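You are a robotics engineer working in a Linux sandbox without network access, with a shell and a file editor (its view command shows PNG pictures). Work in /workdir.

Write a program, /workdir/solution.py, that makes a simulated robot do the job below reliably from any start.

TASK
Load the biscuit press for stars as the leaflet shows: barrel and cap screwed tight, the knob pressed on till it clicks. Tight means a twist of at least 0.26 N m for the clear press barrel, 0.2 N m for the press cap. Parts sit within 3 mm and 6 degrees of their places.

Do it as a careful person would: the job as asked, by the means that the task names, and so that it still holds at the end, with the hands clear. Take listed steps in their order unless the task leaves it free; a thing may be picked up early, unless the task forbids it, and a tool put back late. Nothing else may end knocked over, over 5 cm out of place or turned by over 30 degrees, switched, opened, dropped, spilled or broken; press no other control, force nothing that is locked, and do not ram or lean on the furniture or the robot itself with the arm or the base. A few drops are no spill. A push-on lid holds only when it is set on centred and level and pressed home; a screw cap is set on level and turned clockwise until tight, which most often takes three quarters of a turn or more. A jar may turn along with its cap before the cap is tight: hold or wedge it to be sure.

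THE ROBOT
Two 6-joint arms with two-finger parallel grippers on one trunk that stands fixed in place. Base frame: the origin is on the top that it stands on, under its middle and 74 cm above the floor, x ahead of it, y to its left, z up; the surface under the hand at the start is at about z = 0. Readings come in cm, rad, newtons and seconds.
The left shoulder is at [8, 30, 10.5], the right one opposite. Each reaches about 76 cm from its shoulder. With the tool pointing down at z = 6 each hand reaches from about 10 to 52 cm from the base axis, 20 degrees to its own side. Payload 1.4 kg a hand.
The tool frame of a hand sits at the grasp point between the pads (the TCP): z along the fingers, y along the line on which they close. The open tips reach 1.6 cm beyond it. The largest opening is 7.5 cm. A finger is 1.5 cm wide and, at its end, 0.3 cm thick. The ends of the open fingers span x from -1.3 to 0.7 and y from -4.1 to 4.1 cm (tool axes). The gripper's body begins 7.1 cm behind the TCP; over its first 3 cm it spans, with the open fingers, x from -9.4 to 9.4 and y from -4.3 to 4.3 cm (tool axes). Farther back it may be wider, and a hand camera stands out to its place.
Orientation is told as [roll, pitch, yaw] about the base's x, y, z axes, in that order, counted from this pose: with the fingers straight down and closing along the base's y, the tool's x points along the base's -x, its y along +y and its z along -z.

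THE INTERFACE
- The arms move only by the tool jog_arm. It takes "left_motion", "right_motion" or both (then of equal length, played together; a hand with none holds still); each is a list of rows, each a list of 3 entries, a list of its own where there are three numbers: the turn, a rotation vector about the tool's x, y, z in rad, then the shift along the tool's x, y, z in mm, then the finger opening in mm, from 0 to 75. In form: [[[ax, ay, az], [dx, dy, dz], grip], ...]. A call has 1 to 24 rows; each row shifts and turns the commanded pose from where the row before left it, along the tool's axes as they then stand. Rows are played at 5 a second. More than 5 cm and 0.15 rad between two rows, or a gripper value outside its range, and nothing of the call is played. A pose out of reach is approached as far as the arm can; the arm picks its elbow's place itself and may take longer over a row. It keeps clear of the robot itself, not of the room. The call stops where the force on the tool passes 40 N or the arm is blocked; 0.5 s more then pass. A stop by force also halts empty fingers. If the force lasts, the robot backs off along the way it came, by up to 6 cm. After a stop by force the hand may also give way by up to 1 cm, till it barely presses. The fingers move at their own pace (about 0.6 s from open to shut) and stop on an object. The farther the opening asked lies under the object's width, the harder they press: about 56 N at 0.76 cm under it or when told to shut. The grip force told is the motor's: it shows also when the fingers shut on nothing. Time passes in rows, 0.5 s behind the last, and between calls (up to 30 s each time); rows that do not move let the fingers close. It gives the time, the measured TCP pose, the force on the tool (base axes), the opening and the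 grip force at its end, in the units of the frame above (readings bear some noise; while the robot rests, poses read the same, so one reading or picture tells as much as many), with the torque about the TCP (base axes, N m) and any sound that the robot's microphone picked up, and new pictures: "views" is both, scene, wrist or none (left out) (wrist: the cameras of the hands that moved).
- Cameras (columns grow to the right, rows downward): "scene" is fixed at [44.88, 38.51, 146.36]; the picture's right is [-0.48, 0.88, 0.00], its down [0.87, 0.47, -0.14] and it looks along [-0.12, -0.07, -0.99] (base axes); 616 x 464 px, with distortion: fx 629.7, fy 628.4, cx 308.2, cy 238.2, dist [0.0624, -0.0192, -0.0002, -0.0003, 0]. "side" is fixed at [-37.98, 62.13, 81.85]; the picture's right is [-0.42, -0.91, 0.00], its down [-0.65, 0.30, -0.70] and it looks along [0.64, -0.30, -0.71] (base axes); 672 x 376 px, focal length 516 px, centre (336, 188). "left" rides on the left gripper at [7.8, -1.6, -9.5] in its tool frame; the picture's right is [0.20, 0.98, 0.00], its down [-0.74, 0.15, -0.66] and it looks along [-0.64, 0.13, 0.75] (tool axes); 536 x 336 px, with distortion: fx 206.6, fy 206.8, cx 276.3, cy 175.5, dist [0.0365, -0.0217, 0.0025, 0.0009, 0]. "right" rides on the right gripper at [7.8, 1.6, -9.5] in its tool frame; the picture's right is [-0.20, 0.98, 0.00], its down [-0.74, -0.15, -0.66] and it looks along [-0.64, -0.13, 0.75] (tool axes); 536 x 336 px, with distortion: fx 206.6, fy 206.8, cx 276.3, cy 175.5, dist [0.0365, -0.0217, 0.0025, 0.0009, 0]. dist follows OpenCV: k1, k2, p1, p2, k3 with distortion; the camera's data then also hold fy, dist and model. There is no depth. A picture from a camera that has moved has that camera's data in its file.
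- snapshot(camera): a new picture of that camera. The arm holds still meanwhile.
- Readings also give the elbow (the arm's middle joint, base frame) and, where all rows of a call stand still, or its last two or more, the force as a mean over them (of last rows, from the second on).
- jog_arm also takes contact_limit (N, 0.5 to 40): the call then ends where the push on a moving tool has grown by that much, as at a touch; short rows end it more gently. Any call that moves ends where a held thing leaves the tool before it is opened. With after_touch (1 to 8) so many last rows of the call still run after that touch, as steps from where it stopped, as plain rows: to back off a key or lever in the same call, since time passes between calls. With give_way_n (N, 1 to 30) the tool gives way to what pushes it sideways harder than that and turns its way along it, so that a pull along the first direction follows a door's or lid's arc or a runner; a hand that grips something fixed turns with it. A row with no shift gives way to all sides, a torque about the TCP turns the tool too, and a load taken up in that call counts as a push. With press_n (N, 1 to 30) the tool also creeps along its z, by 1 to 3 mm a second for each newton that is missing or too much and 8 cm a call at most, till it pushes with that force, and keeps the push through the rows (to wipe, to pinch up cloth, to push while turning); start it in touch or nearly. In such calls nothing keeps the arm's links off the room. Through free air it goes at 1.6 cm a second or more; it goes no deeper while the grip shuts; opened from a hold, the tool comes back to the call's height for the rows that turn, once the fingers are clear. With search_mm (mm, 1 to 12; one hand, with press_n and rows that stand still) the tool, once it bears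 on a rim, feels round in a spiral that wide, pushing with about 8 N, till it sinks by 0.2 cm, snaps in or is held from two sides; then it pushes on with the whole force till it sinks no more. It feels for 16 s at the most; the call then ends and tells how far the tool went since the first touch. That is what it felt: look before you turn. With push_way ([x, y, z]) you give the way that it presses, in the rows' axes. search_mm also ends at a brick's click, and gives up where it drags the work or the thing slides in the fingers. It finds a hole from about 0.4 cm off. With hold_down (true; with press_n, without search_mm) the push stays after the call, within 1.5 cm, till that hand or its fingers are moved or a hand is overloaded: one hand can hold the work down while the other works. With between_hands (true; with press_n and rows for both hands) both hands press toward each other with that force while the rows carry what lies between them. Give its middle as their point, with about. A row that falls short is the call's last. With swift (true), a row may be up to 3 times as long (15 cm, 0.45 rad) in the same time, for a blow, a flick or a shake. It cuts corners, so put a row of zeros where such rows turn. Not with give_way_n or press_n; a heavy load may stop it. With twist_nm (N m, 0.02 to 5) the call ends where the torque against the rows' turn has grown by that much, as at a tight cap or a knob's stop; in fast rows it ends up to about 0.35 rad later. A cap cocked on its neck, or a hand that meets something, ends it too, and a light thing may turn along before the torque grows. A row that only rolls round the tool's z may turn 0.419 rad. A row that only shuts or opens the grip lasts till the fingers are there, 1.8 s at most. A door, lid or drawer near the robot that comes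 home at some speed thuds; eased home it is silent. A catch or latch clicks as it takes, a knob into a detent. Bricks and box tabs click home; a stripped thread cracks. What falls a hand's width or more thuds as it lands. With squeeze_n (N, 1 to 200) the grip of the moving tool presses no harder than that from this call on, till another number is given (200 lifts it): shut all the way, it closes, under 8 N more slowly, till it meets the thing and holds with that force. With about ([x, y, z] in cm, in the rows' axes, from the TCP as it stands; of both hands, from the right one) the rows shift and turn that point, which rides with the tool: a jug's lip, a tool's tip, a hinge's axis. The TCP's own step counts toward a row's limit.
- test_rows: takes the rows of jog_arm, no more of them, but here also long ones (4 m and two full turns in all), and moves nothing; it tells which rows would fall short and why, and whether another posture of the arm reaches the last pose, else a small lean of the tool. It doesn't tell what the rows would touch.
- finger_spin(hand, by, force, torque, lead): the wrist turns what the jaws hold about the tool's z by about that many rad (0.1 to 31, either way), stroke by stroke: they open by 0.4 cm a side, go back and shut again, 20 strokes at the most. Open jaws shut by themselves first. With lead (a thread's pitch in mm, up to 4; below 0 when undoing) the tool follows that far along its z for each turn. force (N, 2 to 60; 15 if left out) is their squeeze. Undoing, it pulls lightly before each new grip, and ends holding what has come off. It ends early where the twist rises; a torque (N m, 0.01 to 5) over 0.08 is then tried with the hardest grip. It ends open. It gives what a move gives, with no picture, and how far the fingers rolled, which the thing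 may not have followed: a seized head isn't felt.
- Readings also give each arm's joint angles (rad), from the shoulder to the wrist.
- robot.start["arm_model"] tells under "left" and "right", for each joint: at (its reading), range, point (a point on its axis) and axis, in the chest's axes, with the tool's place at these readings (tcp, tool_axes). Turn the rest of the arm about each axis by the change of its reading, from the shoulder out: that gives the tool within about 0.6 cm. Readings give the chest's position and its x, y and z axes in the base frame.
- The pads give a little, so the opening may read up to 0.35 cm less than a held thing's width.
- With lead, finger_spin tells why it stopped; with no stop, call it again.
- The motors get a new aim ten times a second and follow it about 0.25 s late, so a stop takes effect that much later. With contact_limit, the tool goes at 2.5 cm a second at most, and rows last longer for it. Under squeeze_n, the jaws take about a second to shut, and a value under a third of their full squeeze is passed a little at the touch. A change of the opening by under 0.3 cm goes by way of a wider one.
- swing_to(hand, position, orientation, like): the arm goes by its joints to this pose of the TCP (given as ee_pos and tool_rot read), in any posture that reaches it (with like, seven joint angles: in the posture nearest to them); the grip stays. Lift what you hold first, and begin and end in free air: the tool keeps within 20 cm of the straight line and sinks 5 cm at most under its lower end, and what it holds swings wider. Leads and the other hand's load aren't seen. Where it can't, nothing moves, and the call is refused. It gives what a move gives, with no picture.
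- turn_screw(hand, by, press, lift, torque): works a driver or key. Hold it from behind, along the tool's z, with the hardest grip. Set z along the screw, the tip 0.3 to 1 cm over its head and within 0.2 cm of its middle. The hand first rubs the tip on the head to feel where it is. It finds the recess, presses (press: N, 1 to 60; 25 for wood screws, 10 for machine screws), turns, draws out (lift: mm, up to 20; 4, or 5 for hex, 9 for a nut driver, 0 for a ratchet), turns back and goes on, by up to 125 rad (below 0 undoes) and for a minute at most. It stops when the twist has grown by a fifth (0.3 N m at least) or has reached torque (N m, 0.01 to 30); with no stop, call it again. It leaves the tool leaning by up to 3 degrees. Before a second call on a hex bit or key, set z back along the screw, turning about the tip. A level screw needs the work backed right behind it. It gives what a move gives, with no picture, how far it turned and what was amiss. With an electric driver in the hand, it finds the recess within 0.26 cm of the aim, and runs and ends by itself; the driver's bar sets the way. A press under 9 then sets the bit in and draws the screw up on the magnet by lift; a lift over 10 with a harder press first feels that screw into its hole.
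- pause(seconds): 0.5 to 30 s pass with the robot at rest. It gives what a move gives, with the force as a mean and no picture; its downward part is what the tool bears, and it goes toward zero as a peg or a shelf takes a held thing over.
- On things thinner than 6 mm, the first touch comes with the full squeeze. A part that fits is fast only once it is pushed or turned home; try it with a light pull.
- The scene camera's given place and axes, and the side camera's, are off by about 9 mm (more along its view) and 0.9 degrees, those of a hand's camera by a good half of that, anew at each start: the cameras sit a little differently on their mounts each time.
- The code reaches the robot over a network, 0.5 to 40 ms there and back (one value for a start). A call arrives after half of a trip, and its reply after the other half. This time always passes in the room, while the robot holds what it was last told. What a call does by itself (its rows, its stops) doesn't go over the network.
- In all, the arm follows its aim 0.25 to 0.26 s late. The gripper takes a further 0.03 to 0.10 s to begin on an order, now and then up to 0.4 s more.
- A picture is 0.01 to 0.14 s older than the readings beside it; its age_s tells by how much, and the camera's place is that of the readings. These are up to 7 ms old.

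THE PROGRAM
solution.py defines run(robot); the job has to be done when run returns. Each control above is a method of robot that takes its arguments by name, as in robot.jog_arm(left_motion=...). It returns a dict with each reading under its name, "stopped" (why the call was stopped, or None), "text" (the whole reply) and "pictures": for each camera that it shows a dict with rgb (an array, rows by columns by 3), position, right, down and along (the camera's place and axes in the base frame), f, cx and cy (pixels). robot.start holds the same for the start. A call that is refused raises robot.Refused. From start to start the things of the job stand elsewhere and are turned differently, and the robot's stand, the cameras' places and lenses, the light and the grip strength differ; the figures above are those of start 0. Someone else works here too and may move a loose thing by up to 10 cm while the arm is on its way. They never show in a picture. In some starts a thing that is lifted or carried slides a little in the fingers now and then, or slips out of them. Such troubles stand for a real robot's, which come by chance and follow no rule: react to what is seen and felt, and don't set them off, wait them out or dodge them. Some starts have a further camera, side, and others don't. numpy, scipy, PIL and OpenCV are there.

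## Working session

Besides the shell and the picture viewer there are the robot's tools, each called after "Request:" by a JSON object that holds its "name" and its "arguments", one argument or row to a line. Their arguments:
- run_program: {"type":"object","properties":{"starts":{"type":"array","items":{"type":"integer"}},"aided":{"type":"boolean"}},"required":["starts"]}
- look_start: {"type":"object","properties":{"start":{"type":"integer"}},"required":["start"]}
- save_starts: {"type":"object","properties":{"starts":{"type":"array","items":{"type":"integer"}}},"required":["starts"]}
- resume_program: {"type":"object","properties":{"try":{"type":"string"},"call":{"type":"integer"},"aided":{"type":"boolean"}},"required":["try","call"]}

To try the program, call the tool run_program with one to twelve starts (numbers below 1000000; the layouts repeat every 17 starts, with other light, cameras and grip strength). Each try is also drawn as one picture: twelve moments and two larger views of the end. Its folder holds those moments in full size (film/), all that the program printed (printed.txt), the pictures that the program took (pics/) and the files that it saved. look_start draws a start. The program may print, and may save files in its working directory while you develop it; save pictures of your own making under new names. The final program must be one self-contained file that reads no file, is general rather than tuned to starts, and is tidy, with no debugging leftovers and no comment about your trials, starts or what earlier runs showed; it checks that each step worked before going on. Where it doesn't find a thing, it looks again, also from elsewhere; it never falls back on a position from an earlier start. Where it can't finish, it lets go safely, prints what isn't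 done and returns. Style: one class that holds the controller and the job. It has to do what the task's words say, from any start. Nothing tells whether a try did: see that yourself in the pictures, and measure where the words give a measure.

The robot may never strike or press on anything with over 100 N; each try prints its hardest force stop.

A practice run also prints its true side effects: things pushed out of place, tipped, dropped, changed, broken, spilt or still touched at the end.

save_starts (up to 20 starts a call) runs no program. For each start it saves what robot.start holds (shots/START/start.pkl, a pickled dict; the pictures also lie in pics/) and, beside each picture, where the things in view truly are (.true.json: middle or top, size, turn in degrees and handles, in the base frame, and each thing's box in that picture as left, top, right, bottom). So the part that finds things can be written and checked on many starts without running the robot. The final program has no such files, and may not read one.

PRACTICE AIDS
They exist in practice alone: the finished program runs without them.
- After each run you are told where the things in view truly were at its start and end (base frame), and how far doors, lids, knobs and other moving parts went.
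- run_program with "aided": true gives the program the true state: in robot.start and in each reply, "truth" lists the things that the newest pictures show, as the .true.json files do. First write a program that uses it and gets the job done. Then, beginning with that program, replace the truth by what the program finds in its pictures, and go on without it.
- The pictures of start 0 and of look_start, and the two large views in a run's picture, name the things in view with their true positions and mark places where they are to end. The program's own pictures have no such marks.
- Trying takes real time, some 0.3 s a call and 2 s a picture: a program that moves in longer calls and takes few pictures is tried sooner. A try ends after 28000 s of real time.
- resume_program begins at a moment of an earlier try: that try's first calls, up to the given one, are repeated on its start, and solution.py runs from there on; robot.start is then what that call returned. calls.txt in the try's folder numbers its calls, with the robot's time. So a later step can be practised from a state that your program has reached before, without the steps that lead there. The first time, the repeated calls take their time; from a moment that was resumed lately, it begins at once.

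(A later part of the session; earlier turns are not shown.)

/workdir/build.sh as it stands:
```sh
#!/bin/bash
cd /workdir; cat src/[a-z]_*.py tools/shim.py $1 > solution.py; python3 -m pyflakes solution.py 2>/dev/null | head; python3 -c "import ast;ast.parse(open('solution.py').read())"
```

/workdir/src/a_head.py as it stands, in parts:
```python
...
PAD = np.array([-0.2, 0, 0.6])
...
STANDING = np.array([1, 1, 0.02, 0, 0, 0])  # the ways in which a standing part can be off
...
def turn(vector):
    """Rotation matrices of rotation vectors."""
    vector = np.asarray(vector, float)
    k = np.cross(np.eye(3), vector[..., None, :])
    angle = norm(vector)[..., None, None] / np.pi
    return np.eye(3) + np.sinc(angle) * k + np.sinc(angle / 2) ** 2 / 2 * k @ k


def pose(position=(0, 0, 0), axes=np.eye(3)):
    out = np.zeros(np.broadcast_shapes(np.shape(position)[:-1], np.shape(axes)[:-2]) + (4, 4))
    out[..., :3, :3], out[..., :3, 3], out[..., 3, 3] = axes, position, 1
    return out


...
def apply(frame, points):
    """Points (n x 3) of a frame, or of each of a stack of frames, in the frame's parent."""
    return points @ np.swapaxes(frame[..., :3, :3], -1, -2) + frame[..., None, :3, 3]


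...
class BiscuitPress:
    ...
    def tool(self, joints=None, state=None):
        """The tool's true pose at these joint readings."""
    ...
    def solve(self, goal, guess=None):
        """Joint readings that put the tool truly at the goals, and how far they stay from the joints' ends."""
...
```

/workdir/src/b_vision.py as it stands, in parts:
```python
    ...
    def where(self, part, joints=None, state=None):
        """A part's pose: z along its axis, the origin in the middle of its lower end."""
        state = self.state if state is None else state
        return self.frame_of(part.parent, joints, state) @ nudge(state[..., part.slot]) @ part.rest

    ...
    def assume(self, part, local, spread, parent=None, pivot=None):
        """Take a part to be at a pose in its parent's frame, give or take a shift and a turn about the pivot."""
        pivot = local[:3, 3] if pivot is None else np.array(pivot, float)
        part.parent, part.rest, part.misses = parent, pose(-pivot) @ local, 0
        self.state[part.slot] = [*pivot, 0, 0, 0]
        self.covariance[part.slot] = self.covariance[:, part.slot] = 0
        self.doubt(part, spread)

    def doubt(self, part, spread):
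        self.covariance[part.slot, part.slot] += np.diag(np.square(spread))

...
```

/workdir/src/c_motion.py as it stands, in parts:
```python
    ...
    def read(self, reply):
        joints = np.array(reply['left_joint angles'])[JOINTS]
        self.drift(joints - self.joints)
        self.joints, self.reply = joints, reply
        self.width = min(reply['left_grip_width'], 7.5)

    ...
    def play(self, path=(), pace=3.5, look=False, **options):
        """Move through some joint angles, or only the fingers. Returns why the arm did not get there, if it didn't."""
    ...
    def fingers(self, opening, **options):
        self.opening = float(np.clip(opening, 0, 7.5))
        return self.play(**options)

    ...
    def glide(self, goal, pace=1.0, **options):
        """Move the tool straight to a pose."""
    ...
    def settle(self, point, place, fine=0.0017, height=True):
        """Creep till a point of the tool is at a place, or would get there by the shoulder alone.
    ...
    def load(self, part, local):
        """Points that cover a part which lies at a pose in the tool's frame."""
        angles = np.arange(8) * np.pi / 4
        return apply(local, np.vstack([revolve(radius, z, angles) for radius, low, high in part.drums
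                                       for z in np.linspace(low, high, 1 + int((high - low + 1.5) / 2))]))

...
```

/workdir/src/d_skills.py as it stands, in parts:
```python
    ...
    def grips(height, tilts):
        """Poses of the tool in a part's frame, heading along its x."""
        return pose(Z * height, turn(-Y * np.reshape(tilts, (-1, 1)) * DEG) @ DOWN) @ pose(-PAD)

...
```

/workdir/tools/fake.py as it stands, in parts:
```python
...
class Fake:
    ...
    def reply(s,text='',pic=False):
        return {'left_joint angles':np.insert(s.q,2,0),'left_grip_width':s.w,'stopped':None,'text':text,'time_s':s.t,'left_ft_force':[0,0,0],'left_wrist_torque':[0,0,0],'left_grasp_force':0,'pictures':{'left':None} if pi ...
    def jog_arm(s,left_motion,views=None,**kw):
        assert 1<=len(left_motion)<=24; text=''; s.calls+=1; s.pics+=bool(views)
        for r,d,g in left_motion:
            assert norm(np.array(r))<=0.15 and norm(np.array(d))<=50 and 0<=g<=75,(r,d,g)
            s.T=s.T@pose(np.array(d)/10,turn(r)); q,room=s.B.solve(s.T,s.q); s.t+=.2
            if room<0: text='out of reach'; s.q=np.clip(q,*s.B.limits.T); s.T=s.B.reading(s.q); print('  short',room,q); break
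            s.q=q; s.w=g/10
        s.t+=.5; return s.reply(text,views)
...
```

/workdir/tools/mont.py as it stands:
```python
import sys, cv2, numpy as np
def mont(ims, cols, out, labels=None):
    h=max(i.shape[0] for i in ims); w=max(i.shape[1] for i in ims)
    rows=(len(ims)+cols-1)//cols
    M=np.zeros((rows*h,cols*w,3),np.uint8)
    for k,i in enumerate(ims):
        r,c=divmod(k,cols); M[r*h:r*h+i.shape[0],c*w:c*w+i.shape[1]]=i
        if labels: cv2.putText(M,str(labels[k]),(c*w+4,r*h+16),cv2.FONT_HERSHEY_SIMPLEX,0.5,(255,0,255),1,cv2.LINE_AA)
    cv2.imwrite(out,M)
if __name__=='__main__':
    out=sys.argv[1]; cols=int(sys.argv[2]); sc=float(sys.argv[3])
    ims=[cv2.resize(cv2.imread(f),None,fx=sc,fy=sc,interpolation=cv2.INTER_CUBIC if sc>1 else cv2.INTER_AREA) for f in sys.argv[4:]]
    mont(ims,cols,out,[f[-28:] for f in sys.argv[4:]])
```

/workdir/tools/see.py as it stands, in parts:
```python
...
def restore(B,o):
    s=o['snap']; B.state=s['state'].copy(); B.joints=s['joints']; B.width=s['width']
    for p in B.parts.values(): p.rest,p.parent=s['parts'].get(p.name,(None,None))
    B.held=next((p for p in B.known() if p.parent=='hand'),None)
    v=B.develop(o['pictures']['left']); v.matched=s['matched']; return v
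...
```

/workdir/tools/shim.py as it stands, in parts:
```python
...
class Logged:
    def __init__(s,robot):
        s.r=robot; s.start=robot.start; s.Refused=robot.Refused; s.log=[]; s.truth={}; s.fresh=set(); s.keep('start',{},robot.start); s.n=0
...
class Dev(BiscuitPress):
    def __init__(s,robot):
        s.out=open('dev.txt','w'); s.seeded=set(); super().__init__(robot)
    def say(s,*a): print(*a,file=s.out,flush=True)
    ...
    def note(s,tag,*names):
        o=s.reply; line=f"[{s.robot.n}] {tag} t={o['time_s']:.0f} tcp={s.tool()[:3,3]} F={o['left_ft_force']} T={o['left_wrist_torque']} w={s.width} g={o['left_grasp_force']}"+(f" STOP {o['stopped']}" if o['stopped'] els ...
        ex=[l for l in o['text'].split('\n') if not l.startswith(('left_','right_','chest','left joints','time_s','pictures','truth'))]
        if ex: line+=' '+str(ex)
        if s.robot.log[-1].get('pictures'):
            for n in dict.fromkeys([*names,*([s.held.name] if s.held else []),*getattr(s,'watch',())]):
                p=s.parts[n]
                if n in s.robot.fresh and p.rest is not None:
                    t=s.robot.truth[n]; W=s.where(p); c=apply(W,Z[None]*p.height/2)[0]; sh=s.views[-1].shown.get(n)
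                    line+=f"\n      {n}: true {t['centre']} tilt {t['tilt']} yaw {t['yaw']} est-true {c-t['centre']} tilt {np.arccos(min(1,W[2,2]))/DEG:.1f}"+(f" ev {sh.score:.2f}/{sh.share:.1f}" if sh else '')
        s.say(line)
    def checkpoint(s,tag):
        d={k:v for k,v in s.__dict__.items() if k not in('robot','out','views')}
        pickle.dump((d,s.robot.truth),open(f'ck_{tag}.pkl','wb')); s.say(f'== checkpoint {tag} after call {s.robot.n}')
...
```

```bash
cd /workdir; wc -l runs/011_start1/calls.txt; head -3 runs/011_start1/calls.txt; grep -n "16[89]\." runs/011_start1/calls.txt; tail -2 runs/011_start1/calls.txt
cat > exp6.py <<'EOF'
SEED=False
def arc(d,angle,T,c):
    a=np.linspace(0,angle,2+int(abs(angle)/0.1))
    q,room=d.solve(pose(c,turn(a[:,None]*Z))@pose(-c)@T,d.joints); ok=np.cumprod(room>0.06).astype(bool)
    return q[ok]
def info(d,tag):
    o=d.reply; t=d.robot.truth; s=f"[{d.robot.n}] {tag} F={o['left_ft_force']} Tz={o['left_wrist_torque'][2]} e7={(d.aim-d.joints)[5]*1000:.0f} q7={d.joints[5]:.2f} w={d.width}"
    if o.get('pictures'): s+=f" bar {t['barrel']['centre']} {t['barrel']['yaw']} foot {t['foot']['centre'][:2]} {t['foot']['yaw']}"
    ex=[l for l in o['text'].split('\n') if not l.startswith(('left','right_','chest','time_s','pictures','truth'))]
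    d.say(s,*ex)
def screw(d,push,step,n):
    T=d.tool(); c=apply(T,PAD[None])[0]
    d.push=push; d.bias*=0; d.play([d.joints],pace=1)
    path=arc(d,-4.5,T,c); k=0; hi=0
    while k+1<len(path):
        st=1 if hi else step
        d.play(path[k+1:k+1+st],look=bool(hi) or k+st+1>=len(path)); k+=st
        tz=d.reply['left_wrist_torque'][2]
        if tz>0.13: hi+=1
        if hi or k+1>=len(path): info(d,'turn')
        if hi>7: break
    d.push=0; d.play([d.joints],pace=1); return hi
def regrip(d,z):
    foot,bar=d.parts['foot'],d.parts['barrel']
    d.held=None; d.assume(bar,pose(Z*z),[.05,.05,.2,.01,.01,0],'foot'); d.doubt(foot,0.5*STANDING)
    d.fingers(7.5,look=True); info(d,'open')
    grip=d.grips(9.9,[15])[0]
    d.play(arc(d,4,d.tool(),d.where(foot)[:3,3]),look=True)
    T=d.tool(); now=np.arctan2(*(-T[1::-1,0]))
    goal=lambda: pose(d.where(bar)[:3,3],turn(Z*now))@grip
    d.glide(goal(),look=True); d.settle(PAD,apply(goal(),PAD[None])[0],fine=0.002)
    d.fingers(0,squeeze_n=50)
def experiment(d):
    d.restore('/workdir/runs/011_start1/ck_g1.pkl'); d.views=[]; d.push=0
    for rnd in range(5):
        hi=screw(d,15,3,20)
        regrip(d,2.6); d.checkpoint(f'h{rnd}')
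        if hi: break
    screw(d,25,1,20)
EOF
./build.sh exp6.py
```

```text
147 runs/011_start1/calls.txt
1 1.1 s jog_arm
2 2.3 s jog_arm
3 3.9 s jog_arm
132:132 168.3 s jog_arm
133:133 169.6 s jog_arm
146 186.6 s jog_arm
147 187.7 s jog_arm
```

Request:
{"name": "resume_program", "arguments": {
  "try": "011_start1",
  "call": 132,
  "aided": true
}}

```text
start 1: the program ran to its end; ended at 317 s after 117 calls; force stops 0; side effects: dp barrel is still touched; picture: runs/012_start1/film.png
truly, at the start (base frame, cm): press foot middle [36.0, 27.3, 1.6], turned -130.0 degrees; star disc middle [50.0, 19.6, 2.0], turned 178.0 degrees; sealing ring middle [50.5, 34.3, 2.0], turned 178.0 degrees; roll of chilled dough middle [66.8, 1.9, 4.5], turned -164.0 degrees; plunger middle [24.8, 30.7, 5.0], turned -170.0 degrees; brass stop sleeve middle [33.3, 35.7, 1.1], turned -46.0 degrees; clear press barrel middle [21.7, 22.5, 5.5], turned -151.0 degrees; press cap middle [33.5, 8.9, 1.4], turned 53.0 degrees; palm knob middle [12.4, 18.6, 1.7], turned -52.0 degrees; clover disc middle [50.3, 26.9, 2.0], turned 178.0 degrees; disc rest middle [50.2, 23.3, 0.9], turned 88.0 degrees; leaflet middle [39.8, -13.1, 13.3], turned -168.0 degrees; ribbon disc middle [49.8, 12.2, 2.0], turned 178.0 degrees; dough dish middle [63.0, 15.5, 0.5], turned -180.0 degrees
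truly, at the end (base frame, cm): press foot middle [34.1, 19.7, 1.6], turned 66.0 degrees; star disc middle [34.0, 19.7, 1.8], turned 88.0 degrees; sealing ring middle [34.1, 19.7, 2.2], turned -36.0 degrees; roll of chilled dough middle [66.8, 1.9, 4.5], turned -164.0 degrees; plunger middle [24.8, 30.7, 5.0], turned -170.0 degrees; brass stop sleeve middle [33.3, 35.7, 1.1], turned -46.0 degrees; clear press barrel middle [34.1, 19.7, 7.9], turned 26.0 degrees; press cap middle [33.5, 8.9, 1.4], turned 53.0 degrees; palm knob middle [12.4, 18.6, 1.7], turned -52.0 degrees; leaflet middle [39.8, -13.1, 13.3], turned -168.0 degrees; ribbon disc middle [49.8, 12.2, 2.0], turned 178.0 degrees; disc rest middle [50.1, 23.3, 0.9], turned 88.0 degrees; clover disc middle [50.3, 26.9, 2.0], turned 178.0 degrees; dough dish middle [63.0, 15.5, 0.5], turned -180.0 degrees
```

```bash
cd /workdir; cat $(ls -dt runs/*|head -1)/dev.txt | cut -c1-190 | sed 's/est-true/d/; s/  */ /g'
```

```text
[14] turn F=[-1.0, 1.2, 10.4] Tz=0.02 e7=-1 q7=-1.93 w=5.04 bar [33.5, 19.0, 8.2] 22.0 foot [33.4, 19.0] -135.0
[16] open F=[0.1, 0.6, 0.5] Tz=-0.01 e7=4 q7=-1.93 w=7.5 bar [33.4, 19.0, 8.2] 21.0 foot [33.4, 19.0] -135.0
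== checkpoint h0 after call 20
[34] turn F=[-0.3, -0.2, 11.0] Tz=0.04 e7=6 q7=-1.95 w=5.06 bar [33.6, 19.0, 8.1] 162.0 foot [33.5, 19.1] -137.0
[36] open F=[-0.8, 0.6, -0.5] Tz=0.02 e7=2 q7=-1.95 w=7.47 bar [33.5, 19.1, 8.1] 162.0 foot [33.5, 19.1] -137.0
== checkpoint h1 after call 44
[59] turn F=[-0.7, 1.2, 8.4] Tz=0.04 e7=-2 q7=-1.97 w=5.07 bar [33.5, 19.2, 8.0] -62.0 foot [33.5, 19.2] -138.0
[61] open F=[0.8, -1.1, 0.5] Tz=-0.01 e7=2 q7=-1.98 w=7.48 bar [33.5, 19.2, 8.0] -62.0 foot [33.5, 19.2] -139.0
== checkpoint h2 after call 72
[80] turn F=[1.5, -1.2, 12.9] Tz=0.18 e7=-16 q7=-0.09 w=5.1
[81] turn F=[-0.1, 0.1, 9.6] Tz=0.11 e7=-16 q7=-0.18 w=5.1 bar [33.5, 19.0, 7.9] 175.0 foot [33.5, 19.1] -148.0
[82] turn F=[0.5, -0.4, 9.6] Tz=0.13 e7=-13 q7=-0.28 w=5.1 bar [33.5, 19.0, 7.9] 170.0 foot [33.5, 19.0] -153.0
[83] turn F=[1.0, 0.3, 13.2] Tz=0.14 e7=-21 q7=-0.37 w=5.1 bar [33.4, 19.0, 7.9] 164.0 foot [33.4, 19.0] -157.0
[84] turn F=[-1.8, -0.4, 8.7] Tz=0.06 e7=-10 q7=-0.47 w=5.1 bar [33.3, 19.1, 7.9] 158.0 foot [33.3, 19.1] -163.0
[85] turn F=[-0.4, -0.6, 11.8] Tz=0.1 e7=-16 q7=-0.57 w=5.1 bar [33.3, 19.2, 7.9] 153.0 foot [33.3, 19.2] -168.0
[86] turn F=[-0.5, -0.9, 10.8] Tz=0.06 e7=-8 q7=-0.67 w=5.1 bar [33.2, 19.2, 7.9] 147.0 foot [33.2, 19.2] -174.0
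[87] turn F=[-1.5, 0.4, 12.2] Tz=0.09 e7=-12 q7=-0.77 w=5.1 bar [33.2, 19.4, 7.9] 142.0 foot [33.2, 19.4] -179.0
[88] turn F=[0.6, 1.1, 9.9] Tz=0.08 e7=-10 q7=-0.87 w=5.1 bar [33.2, 19.5, 7.9] 136.0 foot [33.2, 19.5] 175.0
[89] turn F=[-0.8, 1.2, 10.3] Tz=0.1 e7=-15 q7=-0.96 w=5.1 bar [33.2, 19.5, 7.9] 131.0 foot [33.2, 19.5] 170.0
[90] turn F=[-0.9, -0.2, 11.8] Tz=0.08 e7=-4 q7=-1.07 w=5.1 bar [33.4, 19.6, 7.9] 125.0 foot [33.3, 19.7] 164.0
[91] turn F=[0.5, 1.4, 10.5] Tz=0.11 e7=-9 q7=-1.17 w=5.1 bar [33.3, 19.7, 7.9] 119.0 foot [33.3, 19.7] 158.0
[92] turn F=[-1.7, 0.6, 11.2] Tz=0.08 e7=-14 q7=-1.26 w=5.1 bar [33.5, 19.7, 7.9] 114.0 foot [33.5, 19.8] 153.0
[93] turn F=[0.3, 0.4, 9.7] Tz=0.1 e7=-6 q7=-1.38 w=5.1 bar [33.6, 19.6, 7.9] 108.0 foot [33.6, 19.6] 147.0
[94] turn F=[-0.6, 2.0, 10.3] Tz=0.12 e7=-11 q7=-1.47 w=5.1 bar [33.7, 19.6, 7.9] 102.0 foot [33.7, 19.6] 142.0
[95] turn F=[0.4, 1.0, 10.5] Tz=0.11 e7=-9 q7=-1.58 w=5.1 bar [33.8, 19.5, 7.9] 97.0 foot [33.8, 19.5] 136.0
[96] turn F=[-0.7, 0.5, 8.8] Tz=0.15 e7=-10 q7=-1.68 w=5.1 bar [33.8, 19.5, 7.9] 91.0 foot [33.8, 19.5] 130.0
[97] turn F=[-0.1, 0.1, 9.0] Tz=0.08 e7=-13 q7=-1.77 w=5.1 bar [33.9, 19.5, 7.9] 86.0 foot [33.9, 19.5] 125.0
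[98] turn F=[-0.7, 2.3, 11.0] Tz=0.13 e7=-9 q7=-1.88 w=5.1 bar [34.1, 19.5, 7.9] 80.0 foot [34.1, 19.5] 119.0
[99] turn F=[-0.3, 0.3, 8.3] Tz=0.05 e7=-12 q7=-1.98 w=5.1 bar [34.0, 19.4, 7.9] 75.0 foot [34.0, 19.4] 114.0
[101] open F=[-0.1, -0.3, 0.6] Tz=-0.02 e7=-1 q7=-1.98 w=7.47 bar [34.0, 19.4, 7.9] 74.0 foot [34.0, 19.4] 114.0
== checkpoint h3 after call 106
[108] turn F=[0.2, 0.5, 20.6] Tz=0.24 e7=-32 q7=1.88 w=5.06
[109] turn F=[1.1, -1.2, 21.6] Tz=0.16 e7=-35 q7=1.78 w=5.06 bar [33.8, 19.5, 7.9] 65.0 foot [33.8, 19.5] 105.0
[110] turn F=[1.2, -0.3, 21.4] Tz=0.2 e7=-38 q7=1.68 w=5.06 bar [33.8, 19.6, 7.9] 59.0 foot [33.8, 19.6] 99.0
[111] turn F=[0.4, 0.7, 20.0] Tz=0.12 e7=-36 q7=1.58 w=5.07 bar [33.8, 19.7, 7.9] 54.0 foot [33.8, 19.7] 94.0
[112] turn F=[0.9, 0.7, 20.8] Tz=0.17 e7=-35 q7=1.48 w=5.06 bar [33.9, 19.7, 7.9] 48.0 foot [33.9, 19.7] 89.0
[113] turn F=[0.2, 1.2, 20.9] Tz=0.16 e7=-32 q7=1.37 w=5.06 bar [33.9, 19.7, 7.9] 43.0 foot [33.9, 19.7] 83.0
[114] turn F=[1.4, 0.8, 21.8] Tz=0.22 e7=-42 q7=1.28 w=5.06 bar [34.0, 19.7, 7.9] 38.0 foot [34.0, 19.7] 78.0
[115] turn F=[0.8, 0.4, 20.8] Tz=0.18 e7=-36 q7=1.18 w=5.06 bar [33.9, 19.7, 7.9] 32.0 foot [33.9, 19.7] 72.0
[116] turn F=[0.6, 0.4, 19.1] Tz=0.22 e7=-27 q7=1.07 w=5.06 bar [34.1, 19.7, 7.9] 26.0 foot [34.1, 19.7] 66.0
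```

```bash
cd /workdir; cat > tools/xs.py <<'EOF'
def arc(d,angle,T,c,step=0.1):
    a=np.linspace(0,angle,2+int(abs(angle)/step))
    q,room=d.solve(pose(c,turn(a[:,None]*Z))@pose(-c)@T,d.joints); ok=np.cumprod(room>0.06).astype(bool)
    return q[ok]
def info(d,tag):
    o=d.reply; t=d.robot.truth; s=f"[{d.robot.n}] {tag} F={o['left_ft_force']} T={o['left_wrist_torque']} q7={d.joints[5]:.2f} w={d.width}"
    if o.get('pictures'): s+=f" bar {t['barrel']['centre']} {t['barrel']['yaw']} foot {t['foot']['centre'][:2]} {t['foot']['yaw']}"
    ex=[l for l in o['text'].split('\n') if not l.startswith(('left','right_','chest','time_s','pictures','truth'))]
    d.say(s,*ex)
EOF
cat tools/xs.py > exp6.py; cat >> exp6.py <<'EOF'
SEED=False
def experiment(d):
    d.restore('/workdir/runs/012_start1/ck_h3.pkl'); d.views=[]; d.push=0
    d.fingers(0,squeeze_n=200)
    for push,tws in ((25,(0.12,0.17,0.22,0.27)),(40,(0.25,0.3,0.35,0.4,0.5))):
        for tw in tws:
            d.push=0; d.bias*=0; d.play([d.joints+[0,0,0,0,0,0.004]],pace=1)
            T=d.tool(); c=apply(T,PAD[None])[0]; q0=d.joints
            d.push=push; d.play([d.joints],pace=0.7); info(d,f'pushed {push}')
            path=arc(d,-0.25,T,c,0.02)
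            rows,aim=d.rows(path[1:],0.1)
            rows,aim=d.rows(path[1:],5)
            # slow rows: split each in 4
            rows=[[(np.array(r)/5).tolist(),(np.array(s)/5).tolist(),g] for r,s,g in rows for _ in range(5)]
            d.read(d.robot.jog_arm(left_motion=rows,twist_nm=tw,views='wrist')); d.aim=aim
            info(d,f'  twist {tw}')
            if d.reply['stopped']: d.aim=d.joints
    d.push=0; d.play([d.joints],pace=1); info(d,'eased')
EOF
./build.sh exp6.py; echo $((132+106))
```

```text
238
```

Request:
{"name": "resume_program", "arguments": {
  "try": "012_start1",
  "call": 238,
  "aided": true
}}

```text
start 1: the program crashed; ended at 304 s after 0 calls; force stops 0; side effects: dp barrel is still touched; picture: runs/013_start1/film.png
truly, at the start (base frame, cm): press foot middle [36.0, 27.3, 1.6], turned -130.0 degrees; star disc middle [50.0, 19.6, 2.0], turned 178.0 degrees; sealing ring middle [50.5, 34.3, 2.0], turned 178.0 degrees; roll of chilled dough middle [66.8, 1.9, 4.5], turned -164.0 degrees; plunger middle [24.8, 30.7, 5.0], turned -170.0 degrees; brass stop sleeve middle [33.3, 35.7, 1.1], turned -46.0 degrees; clear press barrel middle [21.7, 22.5, 5.5], turned -151.0 degrees; press cap middle [33.5, 8.9, 1.4], turned 53.0 degrees; palm knob middle [12.4, 18.6, 1.7], turned -52.0 degrees; clover disc middle [50.3, 26.9, 2.0], turned 178.0 degrees; disc rest middle [50.2, 23.3, 0.9], turned 88.0 degrees; leaflet middle [39.8, -13.1, 13.3], turned -168.0 degrees; ribbon disc middle [49.8, 12.2, 2.0], turned 178.0 degrees; dough dish middle [63.0, 15.5, 0.5], turned -180.0 degrees
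truly, at the end (base frame, cm): press foot middle [33.9, 19.4, 1.6], turned 113.0 degrees; star disc middle [33.8, 19.4, 1.8], turned 135.0 degrees; sealing ring middle [34.0, 19.4, 2.2], turned 11.0 degrees; roll of chilled dough middle [66.8, 1.9, 4.5], turned -164.0 degrees; plunger middle [24.8, 30.7, 5.0], turned -170.0 degrees; brass stop sleeve middle [33.3, 35.7, 1.1], turned -46.0 degrees; clear press barrel middle [33.9, 19.4, 7.9], turned 74.0 degrees; press cap middle [33.5, 8.9, 1.4], turned 53.0 degrees; palm knob middle [12.4, 18.6, 1.7], turned -52.0 degrees; leaflet middle [39.8, -13.1, 13.3], turned -168.0 degrees; ribbon disc middle [49.8, 12.2, 2.0], turned 178.0 degrees; disc rest middle [50.1, 23.3, 0.9], turned 88.0 degrees; clover disc middle [50.3, 26.9, 2.0], turned 178.0 degrees; dough dish middle [63.0, 15.5, 0.5], turned -180.0 degrees
Traceback (most recent call last):
  File "solution.py", line 907, in run
    r=Logged(robot); d=Dev(r)
                       ~~~^^^
  File "solution.py", line 876, in __init__
    s.out=open('dev.txt','w'); s.seeded=set(); super().__init__(robot)
                                               ~~~~~~~~~~~~~~~~^^^^^^^
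  File "solution.py", line 157, in __init__
    lens = start['pictures']['left']
           ~~~~~~~~~~~~~~~~~^^^^^^^^
KeyError: 'left'
```

```bash
cd /workdir; cat $(ls -dt runs/*|head -1)/dev.txt | cut -c1-330 | sed 's/est-true/d/; s/  */ /g'
```

```text
(no output)
```

```bash
cd /workdir; python3 - <<'EOF'
s=open('tools/shim.py').read()
s=s.replace("s.seeded=set(); super().__init__(robot)","s.seeded=set()\n        if len(robot.start.get('pictures') or {})<3: robot.start=pickle.load(open('/workdir/shots/1/start.pkl','rb'))\n        super().__init__(robot)")
open('tools/shim.py','w').write(s)
EOF
./build.sh exp6.py
```

```text
(no output)
```

Request:
{"name": "resume_program", "arguments": {
  "try": "012_start1",
  "call": 238,
  "aided": true
}}

```text
start 1: the program ran to its end; ended at 342 s after 29 calls; force stops 4, the hardest at 41 N; side effects: dp barrel is still touched; picture: runs/014_start1/film.png
truly, at the start (base frame, cm): press foot middle [36.0, 27.3, 1.6], turned -130.0 degrees; star disc middle [50.0, 19.6, 2.0], turned 178.0 degrees; sealing ring middle [50.5, 34.3, 2.0], turned 178.0 degrees; roll of chilled dough middle [66.8, 1.9, 4.5], turned -164.0 degrees; plunger middle [24.8, 30.7, 5.0], turned -170.0 degrees; brass stop sleeve middle [33.3, 35.7, 1.1], turned -46.0 degrees; clear press barrel middle [21.7, 22.5, 5.5], turned -151.0 degrees; press cap middle [33.5, 8.9, 1.4], turned 53.0 degrees; palm knob middle [12.4, 18.6, 1.7], turned -52.0 degrees; clover disc middle [50.3, 26.9, 2.0], turned 178.0 degrees; disc rest middle [50.2, 23.3, 0.9], turned 88.0 degrees; leaflet middle [39.8, -13.1, 13.3], turned -168.0 degrees; ribbon disc middle [49.8, 12.2, 2.0], turned 178.0 degrees; dough dish middle [63.0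, 15.5, 0.5], turned -180.0 degrees
truly, at the end (base frame, cm): press foot middle [34.3, 19.6, 1.6], turned 115.0 degrees; star disc middle [34.2, 19.5, 1.8], turned 136.0 degrees; sealing ring middle [34.3, 19.6, 2.2], turned 12.0 degrees; roll of chilled dough middle [66.8, 1.9, 4.5], turned -164.0 degrees; plunger middle [24.8, 30.7, 5.0], turned -170.0 degrees; brass stop sleeve middle [33.3, 35.7, 1.1], turned -46.0 degrees; clear press barrel middle [34.3, 19.6, 7.9], turned 74.0 degrees; press cap middle [33.5, 8.9, 1.4], turned 53.0 degrees; palm knob middle [12.4, 18.6, 1.7], turned -52.0 degrees; leaflet middle [39.8, -13.1, 13.3], turned -168.0 degrees; ribbon disc middle [49.8, 12.2, 2.0], turned 178.0 degrees; disc rest middle [50.1, 23.3, 0.9], turned 88.0 degrees; clover disc middle [50.3, 26.9, 2.0], turned 178.0 degrees; dough dish middle [63.0, 15.5, 0.5], turned -180.0 degrees
```

```bash
cd /workdir; cat $(ls -dt runs/*|head -1)/dev.txt | cut -c1-330 | sed 's/est-true/d/; s/  */ /g'
```

```text
[3] pushed 25 F=[2.7, 0.8, 21.0] T=[-0.03, 0.35, -0.01] q7=1.96 w=5.07
[4] twist 0.12 F=[-0.1, 0.2, 3.3] T=[-0.02, 0.1, 0.03] q7=1.94 w=5.06 bar [33.9, 19.4, 7.9] 73.0 foot [33.9, 19.4] 113.0 stopped in row 3 (left hand): the torque grew by the amount asked; the commanded pose is now the measured one
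[6] pushed 25 F=[0.9, 1.1, 23.0] T=[-0.01, -0.16, -0.03] q7=1.94 w=5.06
[7] twist 0.17 F=[0.3, -0.6, 4.3] T=[0.01, 0.11, -0.01] q7=1.94 w=5.06 bar [33.9, 19.4, 7.9] 74.0 foot [33.9, 19.4] 113.0 stopped in row 4 (left hand): the torque grew by the amount asked; the commanded pose is now the measured one
[9] pushed 25 F=[1.7, 0.5, 25.3] T=[0.09, 0.39, 0.03] q7=1.94 w=5.06
[10] twist 0.22 F=[1.3, -0.1, 4.3] T=[0.0, 0.07, 0.02] q7=1.94 w=5.06 bar [33.9, 19.4, 7.9] 74.0 foot [33.9, 19.4] 113.0 stopped in row 3 (left hand): the torque grew by the amount asked; the commanded pose is now the measured one
[12] pushed 25 F=[2.2, 0.6, 23.9] T=[0.13, 0.39, -0.01] q7=1.94 w=5.06
[13] twist 0.27 F=[0.5, -0.4, 2.9] T=[-0.04, 0.1, 0.04] q7=1.93 w=5.06 bar [33.9, 19.5, 7.9] 73.0 foot [33.9, 19.5] 113.0 stopped in row 3 (left hand): the torque grew by the amount asked; the commanded pose is now the measured one
[15] pushed 40 F=[2.2, -0.1, 36.9] T=[0.16, 0.05, -0.01] q7=1.93 w=5.06
[16] twist 0.25 F=[-0.2, 0.0, 5.3] T=[0.0, 0.14, 0.0] q7=1.93 w=5.06 bar [34.0, 19.5, 7.9] 73.0 foot [34.0, 19.5] 114.0 stopped in row 3 (left hand): the torque grew by the amount asked; the commanded pose is now the measured one
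[18] pushed 40 F=[0.5, 0.1, 39.1] T=[0.2, 0.07, -0.02] q7=1.93 w=5.06
[19] twist 0.3 F=[1.3, -0.4, 6.4] T=[0.0, 0.14, -0.01] q7=1.94 w=5.06 bar [34.1, 19.5, 7.9] 74.0 foot [34.1, 19.5] 114.0 stops so far: 1, the hardest at 40 N stopped in row 3 (left hand): the force on the tool passed its limit at 40 N (the readings are from after the stop); the commanded pose is now the measured one
[21] pushed 40 F=[1.1, 1.3, 39.5] T=[0.15, 0.02, 0.02] q7=1.93 w=5.06 stops so far: 1, the hardest at 40 N
[22] twist 0.35 F=[0.6, 1.2, 6.0] T=[-0.06, 0.11, 0.01] q7=1.94 w=5.06 bar [34.1, 19.6, 7.9] 74.0 foot [34.1, 19.6] 114.0 stops so far: 2, the hardest at 41 N stopped in row 2 (left hand): the force on the tool passed its limit at 41 N (the readings are from after the stop); the commanded pose is now the measured one
[24] pushed 40 F=[1.2, 0.5, 39.4] T=[0.16, 0.0, -0.03] q7=1.93 w=5.06 stops so far: 2, the hardest at 41 N
[25] twist 0.4 F=[0.5, 1.3, 5.3] T=[-0.07, 0.13, 0.0] q7=1.94 w=5.06 bar [34.2, 19.6, 7.9] 74.0 foot [34.2, 19.6] 114.0 stops so far: 3, the hardest at 41 N stopped in row 2 (left hand): the force on the tool passed its limit at 40 N (the readings are from after the stop); the commanded pose is now the measured one
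[27] pushed 40 F=[2.4, 1.4, 39.7] T=[0.12, -0.01, 0.0] q7=1.94 w=5.06 stops so far: 3, the hardest at 41 N
[28] twist 0.5 F=[1.1, 0.2, 5.7] T=[-0.02, 0.15, 0.03] q7=1.94 w=5.06 bar [34.3, 19.6, 7.9] 74.0 foot [34.3, 19.6] 115.0 stops so far: 4, the hardest at 41 N stopped in row 2 (left hand): the force on the tool passed its limit at 40 N (the readings are from after the stop); the commanded pose is now the measured one
[29] eased F=[1.2, 0.2, 5.3] T=[0.0, 0.15, -0.01] q7=1.94 w=5.06 stops so far: 4, the hardest at 41 N
```

```bash
cd /workdir; cat tools/xs.py > exp6.py; cat >> exp6.py <<'EOF'
SEED=False
def experiment(d):
    d.restore('/workdir/runs/012_start1/ck_h3.pkl'); d.views=[]; d.push=0
    d.fingers(0,squeeze_n=200)
    T=d.tool(); c=apply(T,PAD[None])[0]; path=arc(d,-4,T,c,0.05); k=0; d.bias*=0
    for push in (4,12,20,28,35,20,35):
        d.push=push; d.play([path[k]],pace=0.7); R=[];F=[]
        for rep in range(2):
            d.play(path[k+1:k+6]); k+=5; tz=[d.reply['left_wrist_torque'][2]]; F.append(d.reply['left_ft_force'][2])
            for i in range(5):
                d.play(look=False); tz.append(d.reply['left_wrist_torque'][2]); F.append(d.reply['left_ft_force'][2])
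            R.append(tz)
        d.play(look=True); d.say(push,f'F {np.mean(F):.1f}',*R); info(d,'')
    d.push=0; d.play([d.joints],pace=1); info(d,'eased')
EOF
./build.sh exp6.py
```

```text
(no output)
```

Request:
{"name": "resume_program", "arguments": {
  "try": "012_start1",
  "call": 238,
  "aided": true
}}

```text
start 1: the program ran to its end; ended at 386 s after 100 calls; force stops 0; side effects: dp barrel is still touched; picture: runs/015_start1/film.png
truly, at the start (base frame, cm): press foot middle [36.0, 27.3, 1.6], turned -130.0 degrees; star disc middle [50.0, 19.6, 2.0], turned 178.0 degrees; sealing ring middle [50.5, 34.3, 2.0], turned 178.0 degrees; roll of chilled dough middle [66.8, 1.9, 4.5], turned -164.0 degrees; plunger middle [24.8, 30.7, 5.0], turned -170.0 degrees; brass stop sleeve middle [33.3, 35.7, 1.1], turned -46.0 degrees; clear press barrel middle [21.7, 22.5, 5.5], turned -151.0 degrees; press cap middle [33.5, 8.9, 1.4], turned 53.0 degrees; palm knob middle [12.4, 18.6, 1.7], turned -52.0 degrees; clover disc middle [50.3, 26.9, 2.0], turned 178.0 degrees; disc rest middle [50.2, 23.3, 0.9], turned 88.0 degrees; leaflet middle [39.8, -13.1, 13.3], turned -168.0 degrees; ribbon disc middle [49.8, 12.2, 2.0], turned 178.0 degrees; dough dish middle [63.0, 15.5, 0.5], turned -180.0 degrees
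truly, at the end (base frame, cm): press foot middle [32.2, 23.1, 1.7], turned -77.0 degrees; star disc middle [32.3, 23.2, 1.9], turned -56.0 degrees; sealing ring middle [32.1, 23.2, 2.3], turned -179.0 degrees; roll of chilled dough middle [66.8, 1.9, 4.5], turned -164.0 degrees; plunger middle [24.8, 30.7, 5.0], turned -170.0 degrees; brass stop sleeve middle [33.3, 35.7, 1.1], turned -46.0 degrees; clear press barrel middle [32.4, 23.1, 8.0], turned -118.0 degrees; press cap middle [33.5, 8.9, 1.4], turned 53.0 degrees; palm knob middle [12.4, 18.6, 1.7], turned -52.0 degrees; leaflet middle [39.8, -13.1, 13.3], turned -168.0 degrees; clover disc middle [50.3, 26.9, 2.0], turned 178.0 degrees; disc rest middle [50.1, 23.3, 0.9], turned 88.0 degrees; ribbon disc middle [49.8, 12.2, 2.0], turned 178.0 degrees; dough dish middle [63.0, 15.5, 0.5], turned -180.0 degrees
```

```bash
cd /workdir; cat $(ls -dt runs/*|head -1)/dev.txt | cut -c1-330 | sed 's/est-true/d/; s/  */ /g'
```

```text
4 F 4.2 [0.02, 0.03, 0.02, 0.03, -0.02, 0.03] [0.05, 0.01, 0.0, 0.01, 0.03, 0.01]
[15] F=[0.8, -0.1, 5.1] T=[0.0, 0.09, 0.02] q7=1.45 w=5.07 bar [33.8, 19.5, 7.9] 46.0 foot [33.8, 19.5] 85.0
12 F 11.8 [0.03, 0.06, 0.07, 0.05, 0.09, 0.06] [0.07, 0.06, 0.04, 0.08, 0.05, 0.05]
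[29] F=[1.1, -0.8, 12.1] T=[0.22, 0.13, 0.03] q7=0.94 w=5.07 bar [33.9, 19.6, 7.9] 18.0 foot [33.9, 19.6] 57.0
20 F 18.4 [0.17, 0.14, 0.18, 0.14, 0.16, 0.16] [0.16, 0.17, 0.12, 0.16, 0.18, 0.08]
[43] F=[-0.8, -0.1, 18.2] T=[0.0, -0.09, 0.13] q7=0.46 w=5.06 bar [33.6, 19.7, 7.9] -9.0 foot [33.6, 19.7] 31.0
28 F 24.2 [0.2, 0.15, 0.18, 0.14, 0.19, 0.14] [0.21, 0.19, 0.18, 0.16, 0.15, 0.17]
[57] F=[0.6, -1.7, 24.3] T=[0.03, -0.06, 0.15] q7=-0.03 w=5.06 bar [33.1, 19.9, 7.9] -37.0 foot [33.1, 19.9] 3.0
35 F 30.4 [0.21, 0.17, 0.16, 0.16, 0.14, 0.17] [0.26, 0.17, 0.16, 0.18, 0.17, 0.12]
[71] F=[0.5, -2.8, 31.1] T=[0.19, -0.25, 0.13] q7=-0.51 w=5.07 bar [31.8, 20.4, 7.9] -64.0 foot [31.8, 20.4] -23.0
20 F 18.5 [0.14, 0.08, 0.07, 0.06, 0.05, 0.04] [0.07, 0.08, 0.06, 0.08, 0.07, 0.06]
[85] F=[-2.4, 1.2, 17.7] T=[0.07, -0.48, 0.11] q7=-1.02 w=5.07 bar [32.0, 21.9, 7.9] -92.0 foot [31.9, 21.9] -51.0
35 F 28.1 [0.2, 0.1, 0.18, 0.07, 0.06, 0.08] [0.23, 0.13, 0.11, 0.07, 0.1, 0.1]
[99] F=[-0.4, 2.3, 27.4] T=[-0.05, -0.79, 0.09] q7=-1.53 w=5.04 bar [32.3, 23.1, 8.0] -118.0 foot [32.1, 23.1] -77.0
[100] eased F=[0.0, 0.9, 4.0] T=[-0.01, -0.15, 0.03] q7=-1.53 w=5.04
```

```bash
cd /workdir; python3 - <<'EOF'
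import json,glob,pickle,numpy as np,cv2,sys
sys.path.insert(0,'tools')
from mont import mont
names=set()
for s in range(17):
    T={}
    for f in glob.glob(f'shots/{s}/pics/*.true.json'):
        for t in json.load(open(f))['things']: T[t['name']]=t
    l=T['leaflet']; c=np.array(l['centre'][:2]); a=np.radians(l['yaw']+180); u=np.array([np.cos(a),np.sin(a)]); v=np.array([-u[1],u[0]])
    print(s,c,l['yaw'],'top',(c-9.65*v-21*u).round(),(c-9.65*v+21*u).round(),'bottom',(c+9.65*v-21*u).round(),(c+9.65*v+21*u).round(),[ (n,t['centre']) for n,t in T.items() if t['centre'][1]<-5 and n!='leaflet'])
st=pickle.load(open('shots/1/start.pkl','rb')); print(st['arm_model']['right']); print(st['arm_model']['left']['point'])
mont([cv2.resize(cv2.imread(f'shots/{s}/pics/000_right.png'),None,fx=.6,fy=.6) for s in (0,1,2,3,5,7,10,13)],4,'out/m.png',[0,1,2,3,5,7,10,13])
EOF
```

```text
0 [27.4 -7.1] 177.0 top [  6. -16.] [ 48. -18.] bottom [7. 4.] [49.  1.] []
1 [ 39.8 -13.1] -168.0 top [ 21. -27.] [ 62. -18.] bottom [17. -8.] [58.  1.] []
2 [ 33.2 -10. ] -170.0 top [ 14. -23.] [ 56. -16.] bottom [11. -4.] [52.  3.] []
3 [44.6 -9.7] -170.0 top [ 26. -23.] [ 67. -16.] bottom [22. -4.] [64.  3.] []
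4 [32.9 -9. ] 177.0 top [ 11. -18.] [ 53. -20.] bottom [12.  2.] [54. -0.] []
5 [45.1 -7.1] -175.0 top [ 25. -19.] [ 67. -15.] bottom [23.  1.] [65.  4.] []
6 [ 45.6 -11.4] -170.0 top [ 27. -25.] [ 68. -17.] bottom [23. -6.] [65.  2.] []
7 [ 39. -16.] 169.0 top [ 17. -21.] [ 58. -29.] bottom [20. -3.] [ 61. -11.] []
8 [ 43.  -10.6] 167.0 top [ 20. -15.] [ 61. -25.] bottom [25.  4.] [66. -6.] []
9 [42.8 -7.3] 173.0 top [ 21. -14.] [ 62. -19.] bottom [23.  5.] [65. -0.] []
10 [ 35.6 -13.1] 177.0 top [ 14. -22.] [ 56. -24.] bottom [15. -2.] [57. -5.] []
11 [48.9 -6.8] 179.0 top [ 28. -16.] [ 70. -17.] bottom [28.  3.] [70.  2.] []
12 [ 42.3 -10.6] -180.0 top [ 21. -20.] [ 63. -20.] bottom [21. -1.] [63. -1.] []
13 [ 30.9 -12.5] 174.0 top [  9. -20.] [ 51. -24.] bottom [11. -1.] [53. -5.] []
14 [ 32.9 -10.2] 176.0 top [ 11. -18.] [ 53. -21.] bottom [13.  1.] [55. -2.] []
15 [28.3 -9.3] -172.0 top [  9. -22.] [ 50. -16.] bottom [ 6. -3.] [48.  3.] []
16 [ 39.  -14.7] -174.0 top [ 19. -26.] [ 61. -22.] bottom [17. -7.] [59. -3.] []
{'at': [0.00716, 0.45675, 0.0, 1.28107, 1.43309, 1.56556, 0.00925], 'range': [[-2.58309, 3.01942], [-1.53589, 2.05949], [0.0, 0.0], [0.03491, 3.05433], [-1.53589, 1.53589], [0.03491, 3.10669], [-2.05949, 2.05949]], 'point': [[6.0, -30.0, -4.09], [8.0, -29.98, 0.0], [8.0, -29.98, 0.0], [19.64, -29.9, 23.7], [44.8, -29.72, 25.54], [48.53, -29.7, 18.03], [44.48, -29.71, 14.62]], 'axis': [[0.0, 0.0, 1.0], [-0.0071, 1.0, 0.0], [0.0, 0.0, 0.0], [-0.0071, 1.0, 0.0], [-0.0071, 1.0, 0.0], [-0.9996, -0.0071, 0.0291], [-0.0292, 0.005, -0.9996]], 'slides': [False, False, False, False, False, False, False], 'tcp': [39.7, -29.63, 1.65], 'tool_axes': [[-0.9996, 0.0021, 0.0292], [0.0023, 1.0, 0.005], [-0.0292, 0.005, -0.9996]]}
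[[6.0, 30.0, -4.09], [8.0, 29.98, 0.0], [8.0, 29.98, 0.0], [19.26, 29.88, 23.88], [44.47, 29.66, 24.62], [48.32, 29.63, 17.16], [44.32, 29.64, 13.69]]
```

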